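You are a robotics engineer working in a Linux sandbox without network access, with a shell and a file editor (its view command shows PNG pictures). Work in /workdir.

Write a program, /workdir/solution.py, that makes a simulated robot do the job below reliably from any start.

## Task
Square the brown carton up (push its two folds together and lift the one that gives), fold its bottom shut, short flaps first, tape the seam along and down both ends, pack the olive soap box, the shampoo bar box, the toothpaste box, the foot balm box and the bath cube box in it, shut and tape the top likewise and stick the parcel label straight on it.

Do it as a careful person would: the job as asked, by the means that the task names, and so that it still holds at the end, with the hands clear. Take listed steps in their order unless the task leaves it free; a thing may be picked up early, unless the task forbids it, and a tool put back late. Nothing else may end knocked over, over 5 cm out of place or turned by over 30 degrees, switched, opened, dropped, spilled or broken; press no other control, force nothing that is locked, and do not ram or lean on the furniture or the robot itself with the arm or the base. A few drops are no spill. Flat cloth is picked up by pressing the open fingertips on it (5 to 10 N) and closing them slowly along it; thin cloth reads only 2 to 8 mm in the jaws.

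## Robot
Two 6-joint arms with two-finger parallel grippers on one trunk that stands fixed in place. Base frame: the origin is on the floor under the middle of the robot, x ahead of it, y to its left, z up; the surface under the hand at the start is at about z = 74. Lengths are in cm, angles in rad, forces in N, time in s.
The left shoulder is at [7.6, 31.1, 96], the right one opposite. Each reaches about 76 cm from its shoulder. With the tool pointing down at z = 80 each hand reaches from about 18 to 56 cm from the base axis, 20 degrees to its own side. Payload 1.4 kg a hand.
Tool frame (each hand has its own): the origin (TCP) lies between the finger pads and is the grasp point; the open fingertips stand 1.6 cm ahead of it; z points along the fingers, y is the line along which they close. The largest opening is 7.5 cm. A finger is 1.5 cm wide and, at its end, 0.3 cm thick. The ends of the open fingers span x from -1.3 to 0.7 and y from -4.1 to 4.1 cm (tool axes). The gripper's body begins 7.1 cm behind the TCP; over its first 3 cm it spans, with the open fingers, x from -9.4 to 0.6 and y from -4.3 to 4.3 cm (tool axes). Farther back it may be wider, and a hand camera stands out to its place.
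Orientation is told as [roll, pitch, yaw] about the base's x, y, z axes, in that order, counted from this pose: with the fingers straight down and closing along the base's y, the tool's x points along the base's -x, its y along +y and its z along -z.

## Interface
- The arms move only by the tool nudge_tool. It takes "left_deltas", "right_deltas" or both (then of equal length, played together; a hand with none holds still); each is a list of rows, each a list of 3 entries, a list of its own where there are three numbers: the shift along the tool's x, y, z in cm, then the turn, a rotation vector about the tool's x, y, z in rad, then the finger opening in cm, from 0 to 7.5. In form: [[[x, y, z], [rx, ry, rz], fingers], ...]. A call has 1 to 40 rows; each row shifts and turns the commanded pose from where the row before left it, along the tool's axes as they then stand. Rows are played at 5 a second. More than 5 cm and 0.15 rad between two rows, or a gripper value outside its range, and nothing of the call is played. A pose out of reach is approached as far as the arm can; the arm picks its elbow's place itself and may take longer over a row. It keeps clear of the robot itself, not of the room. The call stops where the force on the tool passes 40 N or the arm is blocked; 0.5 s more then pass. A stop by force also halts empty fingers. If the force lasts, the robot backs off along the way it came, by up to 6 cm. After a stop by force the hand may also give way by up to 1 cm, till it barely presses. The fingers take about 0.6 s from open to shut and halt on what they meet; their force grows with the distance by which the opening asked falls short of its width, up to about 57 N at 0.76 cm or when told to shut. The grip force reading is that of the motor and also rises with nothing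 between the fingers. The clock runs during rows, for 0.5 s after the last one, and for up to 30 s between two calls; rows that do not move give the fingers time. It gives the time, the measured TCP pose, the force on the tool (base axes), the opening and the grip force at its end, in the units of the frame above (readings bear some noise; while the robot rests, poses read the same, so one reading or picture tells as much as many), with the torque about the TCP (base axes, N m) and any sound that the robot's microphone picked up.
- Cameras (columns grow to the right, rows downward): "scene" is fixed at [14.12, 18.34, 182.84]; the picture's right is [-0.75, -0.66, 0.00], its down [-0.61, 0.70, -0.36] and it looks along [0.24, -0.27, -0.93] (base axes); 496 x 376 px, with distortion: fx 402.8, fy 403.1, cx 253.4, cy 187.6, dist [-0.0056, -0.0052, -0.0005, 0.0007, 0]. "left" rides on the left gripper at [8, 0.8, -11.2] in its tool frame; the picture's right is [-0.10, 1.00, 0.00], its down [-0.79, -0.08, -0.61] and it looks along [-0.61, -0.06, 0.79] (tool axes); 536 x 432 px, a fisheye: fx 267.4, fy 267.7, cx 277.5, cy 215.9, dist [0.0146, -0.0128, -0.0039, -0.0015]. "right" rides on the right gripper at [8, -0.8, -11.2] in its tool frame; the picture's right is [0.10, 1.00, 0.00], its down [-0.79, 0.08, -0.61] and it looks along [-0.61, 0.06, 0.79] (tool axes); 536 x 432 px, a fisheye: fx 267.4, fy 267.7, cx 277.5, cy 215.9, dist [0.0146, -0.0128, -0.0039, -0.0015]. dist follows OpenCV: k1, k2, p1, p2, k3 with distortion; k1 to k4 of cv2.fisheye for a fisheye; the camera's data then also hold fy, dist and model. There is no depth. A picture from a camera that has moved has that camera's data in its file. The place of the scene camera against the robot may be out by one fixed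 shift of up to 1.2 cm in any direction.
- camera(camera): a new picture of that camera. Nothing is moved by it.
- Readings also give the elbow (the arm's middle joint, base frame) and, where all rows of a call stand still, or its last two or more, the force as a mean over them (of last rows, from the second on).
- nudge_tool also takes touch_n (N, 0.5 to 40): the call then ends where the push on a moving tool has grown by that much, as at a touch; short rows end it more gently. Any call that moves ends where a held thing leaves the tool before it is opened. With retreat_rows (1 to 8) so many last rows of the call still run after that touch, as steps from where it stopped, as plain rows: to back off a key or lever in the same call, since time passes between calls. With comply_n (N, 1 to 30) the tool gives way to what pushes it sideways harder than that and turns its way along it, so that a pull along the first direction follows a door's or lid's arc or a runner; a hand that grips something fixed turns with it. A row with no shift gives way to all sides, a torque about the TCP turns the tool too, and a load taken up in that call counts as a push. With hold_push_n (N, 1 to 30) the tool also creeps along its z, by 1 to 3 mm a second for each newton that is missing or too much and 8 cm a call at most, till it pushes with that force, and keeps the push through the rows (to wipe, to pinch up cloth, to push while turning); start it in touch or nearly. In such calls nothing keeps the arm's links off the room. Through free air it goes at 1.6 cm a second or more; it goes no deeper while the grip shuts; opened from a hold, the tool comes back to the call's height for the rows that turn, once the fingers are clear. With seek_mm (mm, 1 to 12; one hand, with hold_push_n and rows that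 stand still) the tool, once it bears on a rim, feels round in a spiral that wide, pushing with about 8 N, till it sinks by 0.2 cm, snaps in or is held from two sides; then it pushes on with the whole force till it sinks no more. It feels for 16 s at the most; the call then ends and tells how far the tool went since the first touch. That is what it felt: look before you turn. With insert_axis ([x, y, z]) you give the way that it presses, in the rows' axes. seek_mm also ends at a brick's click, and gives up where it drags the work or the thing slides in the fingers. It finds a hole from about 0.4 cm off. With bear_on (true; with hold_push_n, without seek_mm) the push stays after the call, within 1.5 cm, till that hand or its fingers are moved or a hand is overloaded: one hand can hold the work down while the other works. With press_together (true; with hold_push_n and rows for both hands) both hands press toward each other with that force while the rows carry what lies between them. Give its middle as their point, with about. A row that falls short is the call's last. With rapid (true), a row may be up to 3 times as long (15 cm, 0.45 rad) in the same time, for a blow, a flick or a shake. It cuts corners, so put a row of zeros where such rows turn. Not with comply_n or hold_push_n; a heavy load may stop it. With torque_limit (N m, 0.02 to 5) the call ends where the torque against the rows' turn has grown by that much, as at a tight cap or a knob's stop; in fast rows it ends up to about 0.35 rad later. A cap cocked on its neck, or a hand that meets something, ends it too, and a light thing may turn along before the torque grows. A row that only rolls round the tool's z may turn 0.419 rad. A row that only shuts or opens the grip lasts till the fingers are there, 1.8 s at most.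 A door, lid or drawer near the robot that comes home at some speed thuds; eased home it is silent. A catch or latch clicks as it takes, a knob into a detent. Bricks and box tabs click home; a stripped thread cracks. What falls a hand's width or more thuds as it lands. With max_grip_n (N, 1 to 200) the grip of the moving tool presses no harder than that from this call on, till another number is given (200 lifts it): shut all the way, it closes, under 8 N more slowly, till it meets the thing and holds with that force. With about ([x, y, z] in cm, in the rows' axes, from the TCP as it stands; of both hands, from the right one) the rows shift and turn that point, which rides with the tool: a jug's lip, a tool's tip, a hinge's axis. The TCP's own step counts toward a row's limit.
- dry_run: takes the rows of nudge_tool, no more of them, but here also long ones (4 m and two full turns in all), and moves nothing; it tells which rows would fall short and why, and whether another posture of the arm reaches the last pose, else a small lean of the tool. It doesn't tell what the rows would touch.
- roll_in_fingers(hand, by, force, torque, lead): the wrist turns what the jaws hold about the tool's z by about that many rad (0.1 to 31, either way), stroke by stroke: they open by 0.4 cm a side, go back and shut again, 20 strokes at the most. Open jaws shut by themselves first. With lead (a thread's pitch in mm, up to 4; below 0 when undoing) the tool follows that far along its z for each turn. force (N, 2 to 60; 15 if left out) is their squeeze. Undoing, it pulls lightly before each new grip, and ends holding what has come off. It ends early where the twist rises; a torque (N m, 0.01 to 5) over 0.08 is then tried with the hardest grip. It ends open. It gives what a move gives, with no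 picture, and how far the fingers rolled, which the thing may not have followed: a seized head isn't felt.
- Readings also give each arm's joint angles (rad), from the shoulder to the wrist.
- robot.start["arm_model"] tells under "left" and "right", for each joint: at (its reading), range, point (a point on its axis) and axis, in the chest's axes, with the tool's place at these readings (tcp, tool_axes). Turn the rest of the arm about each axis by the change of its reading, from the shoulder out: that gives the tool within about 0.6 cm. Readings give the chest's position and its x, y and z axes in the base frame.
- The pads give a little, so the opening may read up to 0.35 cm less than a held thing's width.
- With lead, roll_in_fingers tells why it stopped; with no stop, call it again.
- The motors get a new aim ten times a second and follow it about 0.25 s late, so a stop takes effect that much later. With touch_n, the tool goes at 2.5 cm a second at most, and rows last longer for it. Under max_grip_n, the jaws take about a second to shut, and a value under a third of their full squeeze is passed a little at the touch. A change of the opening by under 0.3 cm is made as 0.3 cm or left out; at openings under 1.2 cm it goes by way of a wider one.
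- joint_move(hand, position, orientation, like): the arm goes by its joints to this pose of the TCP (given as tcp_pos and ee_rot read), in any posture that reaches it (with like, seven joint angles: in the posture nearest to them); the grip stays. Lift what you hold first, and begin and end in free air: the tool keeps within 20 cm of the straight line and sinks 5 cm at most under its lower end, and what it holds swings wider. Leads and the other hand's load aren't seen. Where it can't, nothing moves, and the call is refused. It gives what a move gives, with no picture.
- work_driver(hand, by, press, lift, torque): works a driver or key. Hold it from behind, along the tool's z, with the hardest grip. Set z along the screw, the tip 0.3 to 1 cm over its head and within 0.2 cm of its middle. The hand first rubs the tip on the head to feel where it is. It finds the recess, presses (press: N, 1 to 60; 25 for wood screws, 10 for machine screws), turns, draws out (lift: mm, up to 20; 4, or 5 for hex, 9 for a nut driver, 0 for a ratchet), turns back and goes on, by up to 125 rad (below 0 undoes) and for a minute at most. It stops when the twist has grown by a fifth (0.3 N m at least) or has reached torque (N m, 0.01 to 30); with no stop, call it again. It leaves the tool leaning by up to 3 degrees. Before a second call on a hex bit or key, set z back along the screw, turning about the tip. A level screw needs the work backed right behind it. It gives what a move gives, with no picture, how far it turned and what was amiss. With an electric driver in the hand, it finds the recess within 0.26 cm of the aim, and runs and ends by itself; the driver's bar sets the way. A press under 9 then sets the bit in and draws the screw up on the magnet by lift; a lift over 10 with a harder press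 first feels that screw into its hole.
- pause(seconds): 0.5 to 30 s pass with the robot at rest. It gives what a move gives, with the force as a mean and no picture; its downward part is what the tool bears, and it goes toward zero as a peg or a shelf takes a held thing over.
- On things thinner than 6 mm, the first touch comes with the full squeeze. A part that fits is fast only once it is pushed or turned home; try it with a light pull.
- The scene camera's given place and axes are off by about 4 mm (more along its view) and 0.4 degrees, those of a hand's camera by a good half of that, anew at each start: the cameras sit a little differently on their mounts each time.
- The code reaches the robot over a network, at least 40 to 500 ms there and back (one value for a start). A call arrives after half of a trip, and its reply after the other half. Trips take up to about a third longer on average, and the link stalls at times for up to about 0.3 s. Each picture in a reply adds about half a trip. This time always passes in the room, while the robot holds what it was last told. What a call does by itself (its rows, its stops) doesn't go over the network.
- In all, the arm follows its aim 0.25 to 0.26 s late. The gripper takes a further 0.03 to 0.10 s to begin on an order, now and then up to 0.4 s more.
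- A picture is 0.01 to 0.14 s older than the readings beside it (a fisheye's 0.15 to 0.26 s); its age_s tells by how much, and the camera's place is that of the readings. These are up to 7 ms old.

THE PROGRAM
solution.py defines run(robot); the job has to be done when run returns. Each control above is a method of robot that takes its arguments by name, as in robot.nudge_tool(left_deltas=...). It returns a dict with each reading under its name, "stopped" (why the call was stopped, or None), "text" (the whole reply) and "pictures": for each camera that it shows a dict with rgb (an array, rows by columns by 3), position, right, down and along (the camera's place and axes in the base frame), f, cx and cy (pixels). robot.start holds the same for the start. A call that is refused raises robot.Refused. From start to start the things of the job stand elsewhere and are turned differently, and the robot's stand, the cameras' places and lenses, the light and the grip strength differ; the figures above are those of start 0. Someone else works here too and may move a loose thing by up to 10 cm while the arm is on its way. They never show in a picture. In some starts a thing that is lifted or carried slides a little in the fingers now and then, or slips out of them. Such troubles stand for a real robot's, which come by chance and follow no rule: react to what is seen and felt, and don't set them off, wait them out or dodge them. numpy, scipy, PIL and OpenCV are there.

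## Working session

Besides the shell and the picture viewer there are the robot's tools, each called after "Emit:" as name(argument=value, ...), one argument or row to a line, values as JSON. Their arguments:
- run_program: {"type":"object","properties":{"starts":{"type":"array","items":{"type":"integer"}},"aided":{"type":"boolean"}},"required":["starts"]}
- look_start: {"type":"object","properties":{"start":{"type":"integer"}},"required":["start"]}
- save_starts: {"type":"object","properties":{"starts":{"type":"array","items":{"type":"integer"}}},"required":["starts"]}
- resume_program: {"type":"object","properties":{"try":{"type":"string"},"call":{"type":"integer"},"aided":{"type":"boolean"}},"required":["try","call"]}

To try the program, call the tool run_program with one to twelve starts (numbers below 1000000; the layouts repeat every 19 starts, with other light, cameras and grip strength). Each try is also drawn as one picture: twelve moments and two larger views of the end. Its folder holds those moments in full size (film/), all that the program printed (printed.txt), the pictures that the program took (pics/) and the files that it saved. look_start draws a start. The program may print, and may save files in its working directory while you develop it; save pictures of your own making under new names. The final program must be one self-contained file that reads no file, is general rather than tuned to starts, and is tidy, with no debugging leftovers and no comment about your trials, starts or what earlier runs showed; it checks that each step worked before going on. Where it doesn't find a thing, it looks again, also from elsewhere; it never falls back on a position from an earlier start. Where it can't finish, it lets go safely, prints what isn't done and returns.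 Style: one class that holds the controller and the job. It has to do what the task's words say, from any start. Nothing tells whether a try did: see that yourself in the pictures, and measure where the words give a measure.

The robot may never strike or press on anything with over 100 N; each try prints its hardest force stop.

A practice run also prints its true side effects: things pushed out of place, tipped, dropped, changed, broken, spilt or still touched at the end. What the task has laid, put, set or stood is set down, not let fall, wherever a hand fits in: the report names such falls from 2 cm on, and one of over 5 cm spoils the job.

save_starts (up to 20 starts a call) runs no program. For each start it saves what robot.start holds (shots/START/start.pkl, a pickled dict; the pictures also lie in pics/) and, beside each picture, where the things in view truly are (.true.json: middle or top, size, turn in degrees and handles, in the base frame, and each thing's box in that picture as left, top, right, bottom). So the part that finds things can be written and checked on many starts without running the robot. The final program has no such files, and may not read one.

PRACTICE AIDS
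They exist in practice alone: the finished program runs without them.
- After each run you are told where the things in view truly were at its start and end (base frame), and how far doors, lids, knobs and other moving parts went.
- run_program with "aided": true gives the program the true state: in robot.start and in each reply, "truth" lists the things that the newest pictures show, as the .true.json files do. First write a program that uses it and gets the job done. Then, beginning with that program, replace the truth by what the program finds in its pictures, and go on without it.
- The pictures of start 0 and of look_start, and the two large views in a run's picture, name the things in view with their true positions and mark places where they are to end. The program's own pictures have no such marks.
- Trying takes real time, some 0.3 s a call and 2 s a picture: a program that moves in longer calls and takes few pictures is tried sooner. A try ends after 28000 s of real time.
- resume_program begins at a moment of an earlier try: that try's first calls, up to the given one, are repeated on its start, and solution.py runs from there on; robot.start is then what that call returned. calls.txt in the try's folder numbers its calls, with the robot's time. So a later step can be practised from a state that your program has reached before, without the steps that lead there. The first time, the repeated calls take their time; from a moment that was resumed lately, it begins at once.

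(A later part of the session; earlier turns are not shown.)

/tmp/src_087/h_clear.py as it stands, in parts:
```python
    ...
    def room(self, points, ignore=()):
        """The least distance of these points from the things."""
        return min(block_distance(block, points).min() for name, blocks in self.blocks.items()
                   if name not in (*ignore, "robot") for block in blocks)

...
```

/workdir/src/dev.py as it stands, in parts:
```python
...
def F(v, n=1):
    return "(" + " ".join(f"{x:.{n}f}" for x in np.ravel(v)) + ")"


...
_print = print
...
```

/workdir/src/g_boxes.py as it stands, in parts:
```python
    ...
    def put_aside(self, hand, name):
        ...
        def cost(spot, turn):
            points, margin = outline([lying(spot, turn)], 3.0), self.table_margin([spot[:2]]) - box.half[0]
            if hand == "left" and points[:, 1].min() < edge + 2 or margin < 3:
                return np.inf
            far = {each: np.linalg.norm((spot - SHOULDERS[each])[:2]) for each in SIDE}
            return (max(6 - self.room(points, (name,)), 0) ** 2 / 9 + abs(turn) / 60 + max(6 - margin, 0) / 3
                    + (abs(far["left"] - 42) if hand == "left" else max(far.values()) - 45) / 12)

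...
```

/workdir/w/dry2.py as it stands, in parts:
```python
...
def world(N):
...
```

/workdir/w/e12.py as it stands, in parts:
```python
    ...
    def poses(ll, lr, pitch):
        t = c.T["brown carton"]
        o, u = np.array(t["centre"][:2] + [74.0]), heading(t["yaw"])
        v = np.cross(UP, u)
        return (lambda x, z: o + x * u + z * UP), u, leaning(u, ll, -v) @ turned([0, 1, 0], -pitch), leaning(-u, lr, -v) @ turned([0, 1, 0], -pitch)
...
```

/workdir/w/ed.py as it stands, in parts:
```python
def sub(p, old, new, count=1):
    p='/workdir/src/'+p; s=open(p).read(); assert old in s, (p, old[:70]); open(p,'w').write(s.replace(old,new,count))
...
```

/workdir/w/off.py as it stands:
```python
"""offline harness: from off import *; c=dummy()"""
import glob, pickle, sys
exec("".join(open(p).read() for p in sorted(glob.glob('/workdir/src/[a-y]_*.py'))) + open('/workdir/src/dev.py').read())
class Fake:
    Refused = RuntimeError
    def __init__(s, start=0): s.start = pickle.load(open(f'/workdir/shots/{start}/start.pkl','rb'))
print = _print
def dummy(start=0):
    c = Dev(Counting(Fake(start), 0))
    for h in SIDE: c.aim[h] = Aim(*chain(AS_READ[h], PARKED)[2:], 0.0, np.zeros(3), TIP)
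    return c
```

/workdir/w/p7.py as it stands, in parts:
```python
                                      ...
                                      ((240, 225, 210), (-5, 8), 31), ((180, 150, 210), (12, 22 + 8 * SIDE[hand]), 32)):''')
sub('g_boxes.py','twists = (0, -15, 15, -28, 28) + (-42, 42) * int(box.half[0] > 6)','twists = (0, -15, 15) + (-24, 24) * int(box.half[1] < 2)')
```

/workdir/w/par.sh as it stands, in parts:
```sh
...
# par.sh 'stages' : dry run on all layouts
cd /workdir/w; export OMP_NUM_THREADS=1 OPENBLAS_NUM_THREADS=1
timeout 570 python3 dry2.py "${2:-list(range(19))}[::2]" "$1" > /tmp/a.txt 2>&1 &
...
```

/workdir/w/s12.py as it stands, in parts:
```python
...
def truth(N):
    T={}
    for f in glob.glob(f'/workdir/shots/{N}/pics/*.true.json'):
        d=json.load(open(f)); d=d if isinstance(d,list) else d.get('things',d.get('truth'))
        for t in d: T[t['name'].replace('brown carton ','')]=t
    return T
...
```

View /workdir/runs/088_start319/pics/000_scene.png

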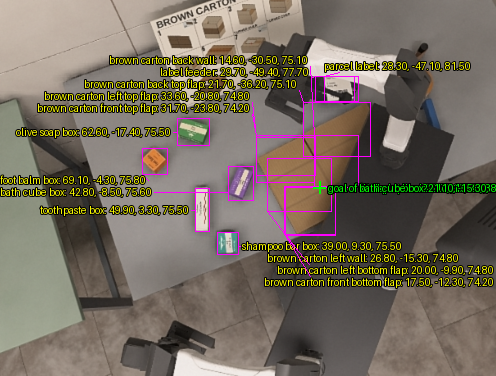

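```bash
cd /workdir && cat w/s12.py | head -20; cat > w/t72.py <<'EOF'
from dry2 import *
from off import _print
c=world(15)
for n,p in c.poses.items(): _print(n,F(p))
_print(c.table[:,0]); _print(len(c.spots), c.spots[:,1].max())
for N in (34-19,319,338,357,376):
    _print(N,{k:(t['centre'],t['yaw']) for k,t in truth(N).items() if 'centre' in t and 'gun' in k})
EOF
w/py t72.py; cat w/s25.py | head -30
```

```text
import json,glob,numpy as np,cv2
def truth(N):
    T={}
    for f in glob.glob(f'/workdir/shots/{N}/pics/*.true.json'):
        d=json.load(open(f)); d=d if isinstance(d,list) else d.get('things',d.get('truth'))
        for t in d: T[t['name'].replace('brown carton ','')]=t
    return T
if __name__=="__main__":
  tiles=[]
  for N in range(19):
    T=truth(N); im=np.full((400,560,3),255,np.uint8)
    P=lambda p:(int(280-4*p[1]),int(380-4*p[0]))
    def rect(c,yaw,sx,sy,col,th=1):
        u=np.array([np.cos(np.radians(yaw)),np.sin(np.radians(yaw))]); v=np.array([-u[1],u[0]])
        pts=np.array([P(np.array(c[:2])+a*sx/2*u+b*sy/2*v) for a,b in((1,1),(1,-1),(-1,-1),(-1,1))])
        cv2.polylines(im,[pts],True,col,th) if th>0 else cv2.fillPoly(im,[pts],col)
    for s in(1,-1):
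        cv2.circle(im,P((6,30*s)),4*50,(220,220,220)); cv2.circle(im,P((6,30*s)),4*64,(235,200,200)); cv2.circle(im,P((6,30*s)),4,(0,0,0),-1)
    cv2.circle(im,P((42,-4)),4*18,(0,0,255))
    cols={'olive':(0,160,0),'shampoo':(160,160,0),'toothpaste':(120,120,120),'foot':(0,140,255),'bath':(160,0,160)}
feeder (28.3 -47.1 -59.0)
gun (3.9 -55.5 -54.0)
flat (19.6 -24.3 -129.0)
olive soap box (62.6 -17.4 -175.0)
shampoo bar box (39.0 9.3 115.0)
toothpaste box (49.9 3.3 -65.0)
foot balm box (69.1 -4.3 -19.0)
bath cube box (42.8 -8.5 92.0)
leaflet (54.5 -39.0 -45.0)
[[ -33.888348  -56.67767 ]
 [  19.14466  -109.71068 ]
 [ 114.60408   -14.251263]
 [  61.571068   38.781746]]
294 55.0
15 {}
319 {}
338 {}
357 {}
376 {}
from dry2 import *
N=int(sys.argv[1]); c=world(N)
for k,v in c.poses.items(): print(k,F(v,0),*[f"{h[0]} r={np.linalg.norm(v[:2]-SHOULDERS[h][:2]):.0f} al={wrapped(v[2]-bearing(v[:2]-SHOULDERS[h][:2]),180):.0f}" for h in SIDE])
```

```bash
cd /workdir && awk '/^== survey/,0' runs/087_start317/log.txt | cut -c1-210 | head -70; grep -H -E "choose move|picked" runs/0[78]*/log.txt | grep -A1 -E "\(\([0-3], -5[05], [-0-9.]+, -?(15|24)\)" | cut -c6-130 | head -40
```

```text
== survey call 50 t=115
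   cpu 27
   choose move the tape gun [(-0.0, 'right', (array([ 54.78739354, -52.01530933,  27.07472864]), (20, -1, 0)))]
   find[52h] gun 0.00/0.88/(-0.2) (55 -52 8) err (1.1 0.4 0.5)
  T55 gun wall=2  ([44.2, -6.5, 74.2], -82.0, 0) 
       r: e=(-0.2 -0.1 0.2) f=(1.0 0.1 -0.9) g=2.18 
   laid[62] gun (55 -52 27) err (1.4 0.5 1.1)
   choose move the toothpaste box [(-0.10, 'left', ((0, -20, 0, 0), ((46.0, 22.0, 75.5), 0), 180))]
   find[64h] toothpa 0.00/1.00/(-0.3) (44 17 162) err (-0.1 0.5 0.7)
  T66 picked toothpaste box wall=2  ([44.2, -6.5, 74.2], -82.0, 0) 
       l: e=(0.0 -0.1 0.2) f=(0.1 0.1 -1.0) g=3.51 
   laid[71] toothpa (46 22 169) err (-0.2 0.7 0.7)
   choose move the bath cube box [(-2.77, 'left', ((0, -55, 3.15, 15), ((43.0, 49.0, 75.5), 0), 180))]
   find[73h] bath cu 0.00/0.95/(-0.2) (67 2 108) err (0.5 0.4 0.4)
  T75 picked bath cube box wall=2  ([44.2, -6.5, 74.2], -82.0, 0) 
       l: e=(0.7 -0.5 1.6) f=(0.6 0.1 -1.8) g=0.0 
!! TROUBLE room 75 the bath cube box is not in the fingers | None | pick < put_aside < fetch < clear_site
Trouble: the bath cube box is not in the fingers.
   find[81s] flat 0.86/0.96/(-0.0) (46 -14 -81) err (0.4 0.6 1.3)
   find[82s] gun 0.00/0.97/(-0.0) (54 -52 27) at (54.1 -51.7 26.7)
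   find[82s] olive s 0.00/0.90/(-0.0) (49 34 79) err (0.1 0.6 -0.4)
   find[82s] shampoo 0.00/0.94/(-0.0) (38 36 96) err (0.0 0.6 0.7)
   find[82s] toothpa 0.00/1.00/(0.0) (46 22 169) err (-0.1 0.6 0.1)
   find[82s] foot ba 0.00/0.95/(-0.0) (67 -16 38) err (0.2 0.8 3.0)
   find[82s] bath cu 0.00/0.92/(0.0) (67 3 104) err (0.2 0.8 0.3)
   find[86s] bath cu 0.47/0.96/(0.0) (69 3 114) err (0.3 0.9 -0.7)
   find[90s] bath cu 0.54/0.95/(-0.0) (70 4 126) err (0.2 0.9 0.2)
   choose move the bath cube box [(-2.78, 'left', ((0, -55, 3.15, 15), ((43.0, 49.0, 75.5), 0), 180))]
074_start200/log.txt:   choose move the foot balm box [(-1.52, 'left', ((0, -50, 1.0, 15), ((52.0, 34.0, 75.5), 0), 180))]
074_start200/log.txt:  T50 picked foot balm box wall=2   ('in', [44.5, -12.0, 82.3], -90.0)

074_start200/log.txt:   choose move the olive soap box [(-2.49, 'right', ((2, -50, 2.49, -15), ((40.0, 10.0, 75.5), 30), 0))]
074_start200/log.txt:  T76 picked olive soap box wall=2  ([49.0, -12.0, 74.2], -90.0, 0) 

075_start200/log.txt:   choose move the foot balm box [(-1.48, 'left', ((0, -50, 1.0, 15), ((52.0, 34.0, 75.5), 0), 180))]
075_start200/log.txt:  T54 picked foot balm box wall=2   ('in', [44.5, -12.0, 82.3], -90.0)
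075_start200/log.txt:   choose move the olive soap box [(-3.20, 'right', ((2, -50, 2.49, -15), ((37.0, 10.0, 75.5), 30), 0))]
075_start200/log.txt:  T93 picked olive soap box wall=2  ([49.0, -12.0, 74.2], -90.0, 0) 

077_start218/log.txt:   choose move the olive soap box [(-2.98, 'left', ((2, -50, -2.49, -15), ((40.0, 25.0, 75.5), 0), 0))]
077_start218/log.txt:  T82 picked olive soap box wall=2   ('in', [39.1, -3.8, 82.3], -92.0)

077_start219/log.txt:   choose move the foot balm box [(-1.76, 'left', ((0, -50, 0, 15), ((58.0, 34.0, 75.5), 0), 180))]
077_start219/log.txt:  T74 picked foot balm box wall=2   ('in', [44.5, -12.0, 82.3], -90.0)

077_start222/log.txt:   choose move the bath cube box [(-3.10, 'left', ((0, -55, 3.15, 15), ((49.0, 46.0, 75.5), 0), 180))]
077_start222/log.txt:  T74 picked bath cube box wall=2  ([44.2, -6.5, 74.2], -82.0, 0) 

077_start225/log.txt:   choose move the olive soap box [(-1.87, 'left', ((0, -50, 0, 15), ((61.0, 37.0, 75.5), 0), 180))]
077_start225/log.txt:  T67 picked olive soap box wall=2  ([48.9, 7.1, 74.2], -80.0, 0) 
077_start225/log.txt:   choose move the toothpaste box [(-3.17, 'left', ((0, -50, 0, 15), ((55.0, 46.0, 75.5), 30), 180))]
077_start225/log.txt:  T82 picked toothpaste box wall=2  ([48.9, 7.1, 74.2], -80.0, 0) 

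077_start226/log.txt:   choose move the bath cube box [(-2.40, 'left', ((2, -50, 2.6, -15), ((61.0, 22.0, 75.5), 0), 0))]
077_start226/log.txt:  T80 picked bath cube box wall=2  ([44.0, -7.0, 74.2], -90.0, 0) 

080_start238/log.txt:   choose move the olive soap box [(-3.21, 'right', ((2, -50, 2.99, -15), ((40.0, 7.0, 75.5), 30), 0))]
080_start238/log.txt:  T93 picked olive soap box wall=2  ([49.0, -12.0, 74.2], -90.0, 0) 
080_start238/log.txt:   choose move the olive soap box [(-3.13, 'right', ((2, -50, 2.99, -15), ((40.0, 7.0, 75.5), 30), 0))]
080_start238/log.txt:  T102 picked olive soap box wall=2  ([49.0, -12.0, 74.2], -90.0, 0) 

086_start302/log.txt:   choose move the bath cube box [(-2.19, 'left', ((2, -50, 2.6, -15), ((61.0, 22.0, 75.5), 0), 0))]
086_start302/log.txt:  T81 picked bath cube box wall=2  ([44.0, -7.0, 74.2], -90.0, 0) 

086_start314/log.txt:   choose move the foot balm box [(-1.69, 'left', ((0, -50, 1.0, 15), ((58.0, 34.0, 75.5), 0), 180))]
086_start314/log.txt:  T84 picked foot balm box wall=2   ('in', [44.5, -12.0, 82.3], -90.0)
086_start314/log.txt:   choose move the olive soap box [(-3.40, 'right', ((2, -50, 2.99, -15), ((40.0, 7.0, 75.5), 30), 0))]
086_start314/log.txt:  T94 picked olive soap box wall=2  ([49.0, -12.0, 74.2], -90.0, 0) 
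```

```bash
cd /workdir && python3 - <<'EOF'
import sys; sys.path.insert(0,'/workdir/w')
from ed import *
sub('g_boxes.py','''            if hand == "left" and points[:, 1].min() < edge + 2 or margin < 3:
                return np.inf
''','''            if hand == "left" and points[:, 1].min() < edge + 2 or margin < 3 or (room := self.room(points, (name,))) < 1:
                return np.inf
''')
sub('g_boxes.py','max(6 - self.room(points, (name,)), 0) ** 2 / 9','max(6 - room, 0) ** 2 / 9')
EOF
w/par.sh "make_room()" | cut -c1-200; cat w/e42.py; python3 build.py w/e42.py
```

```text
0 ok gun(50 -56 -4)(50 -56 26) l:foot l:toot l:sham flat(44 -11) t=100 calls=42 cpu=4
2 ok gun(47 -39 10)(47 -51 25) l:foot flat(44 -11) t=65 calls=26 cpu=3
4 ok gun(49 -54 16)(49 -54 26) l:oliv l:toot l:bath flat(44 -11) t=100 calls=42 cpu=4
   (no truth for gun )
6 ok gun(46 -47 10)(43 -50 20) l:oliv l:sham l:toot r:foot [r -1.6 foot balm box in move] l:foot flat(44 -11) t=146 calls=60 cpu=7
   (no truth for gun )
8 ok gun(37 -47 10)(34 -47 15) l:sham l:oliv l:foot flat(42 -11) t=104 calls=42 cpu=4
   (no truth for gun )
10 ok gun(52 -47 10)(49 -50 30) l:sham l:foot [r -1.6 olive soap box in move] pushroliv-50 r:oliv [r -1.7 olive soap box in move] l:oliv flat(44 -11) t=149 calls=55 cpu=11
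12 ok gun(36 -44 12)(33 -47 12) l:oliv l:bath l:foot flat(42 -11) t=102 calls=42 cpu=4
   (no truth for gun )
14 ok gun(35 -47 10)(32 -50 10) l:sham l:bath l:oliv r:foot [r -1.8 foot balm box in move] l:foot flat(41 -13) [l 0.2 robot in move] [l 0.2 robot in move] t=145 calls=60 cpu=7
   (no truth for gun )
16 ok gun(52 -47 10)(52 -50 30) l:oliv pushltoot51 l:toot flat(44 -11) t=110 calls=39 cpu=9
   (no truth for gun )
18 ok [r -1.3 feeder in move] gun(33 -47 10)(33 -56 10) l:toot l:oliv l:bath l:sham l:foot flat(41 -1) t=137 calls=58 cpu=6
1 ok gun(36 -44 22)(36 -50 22) l:sham l:toot l:oliv l:foot flat(42 -11) t=116 calls=50 cpu=5
3 ok l:bath l:toot flat(42 -11) t=62 calls=23 cpu=3
5 ok gun(48 -47 16)(48 -50 26) l:oliv l:toot l:foot flat(44 -11) t=99 calls=42 cpu=4
   (no truth for gun )
7 ok gun(37 -47 10)(34 -47 15) l:oliv l:toot l:foot flat(41 -9) t=99 calls=42 cpu=5
9 ok gun(47 -49 12)(44 -49 22) l:sham pushloliv-35 l:oliv [l 0.3 leaflet in move] flat(44 -11) t=103 calls=39 cpu=9
11 ok gun(43 -39 17)(40 -48 22) l:toot flat(44 -11) t=67 calls=26 cpu=3
   (no truth for gun )
13 ok gun(46 -47 10)(46 -50 25) l:toot l:bath r:foot [r -1.7 foot balm box in move] l:foot flat(44 -11) t=130 calls=52 cpu=6
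15 TROUBLE make_room() there is no way to slide the flat carton | choose_pair < slide_flat < slide_flat < place_flat l:sham r:bath [r -1.7 bath cube box in move] [r -1.3 foot balm box in move] pushrfo
17 ok gun(48 -48 0)(48 -51 25) l:sham pushlbath-35 l:bath l:foot flat(44 -11) t=125 calls=47 cpu=8

def run(robot):
    stages(robot)
```

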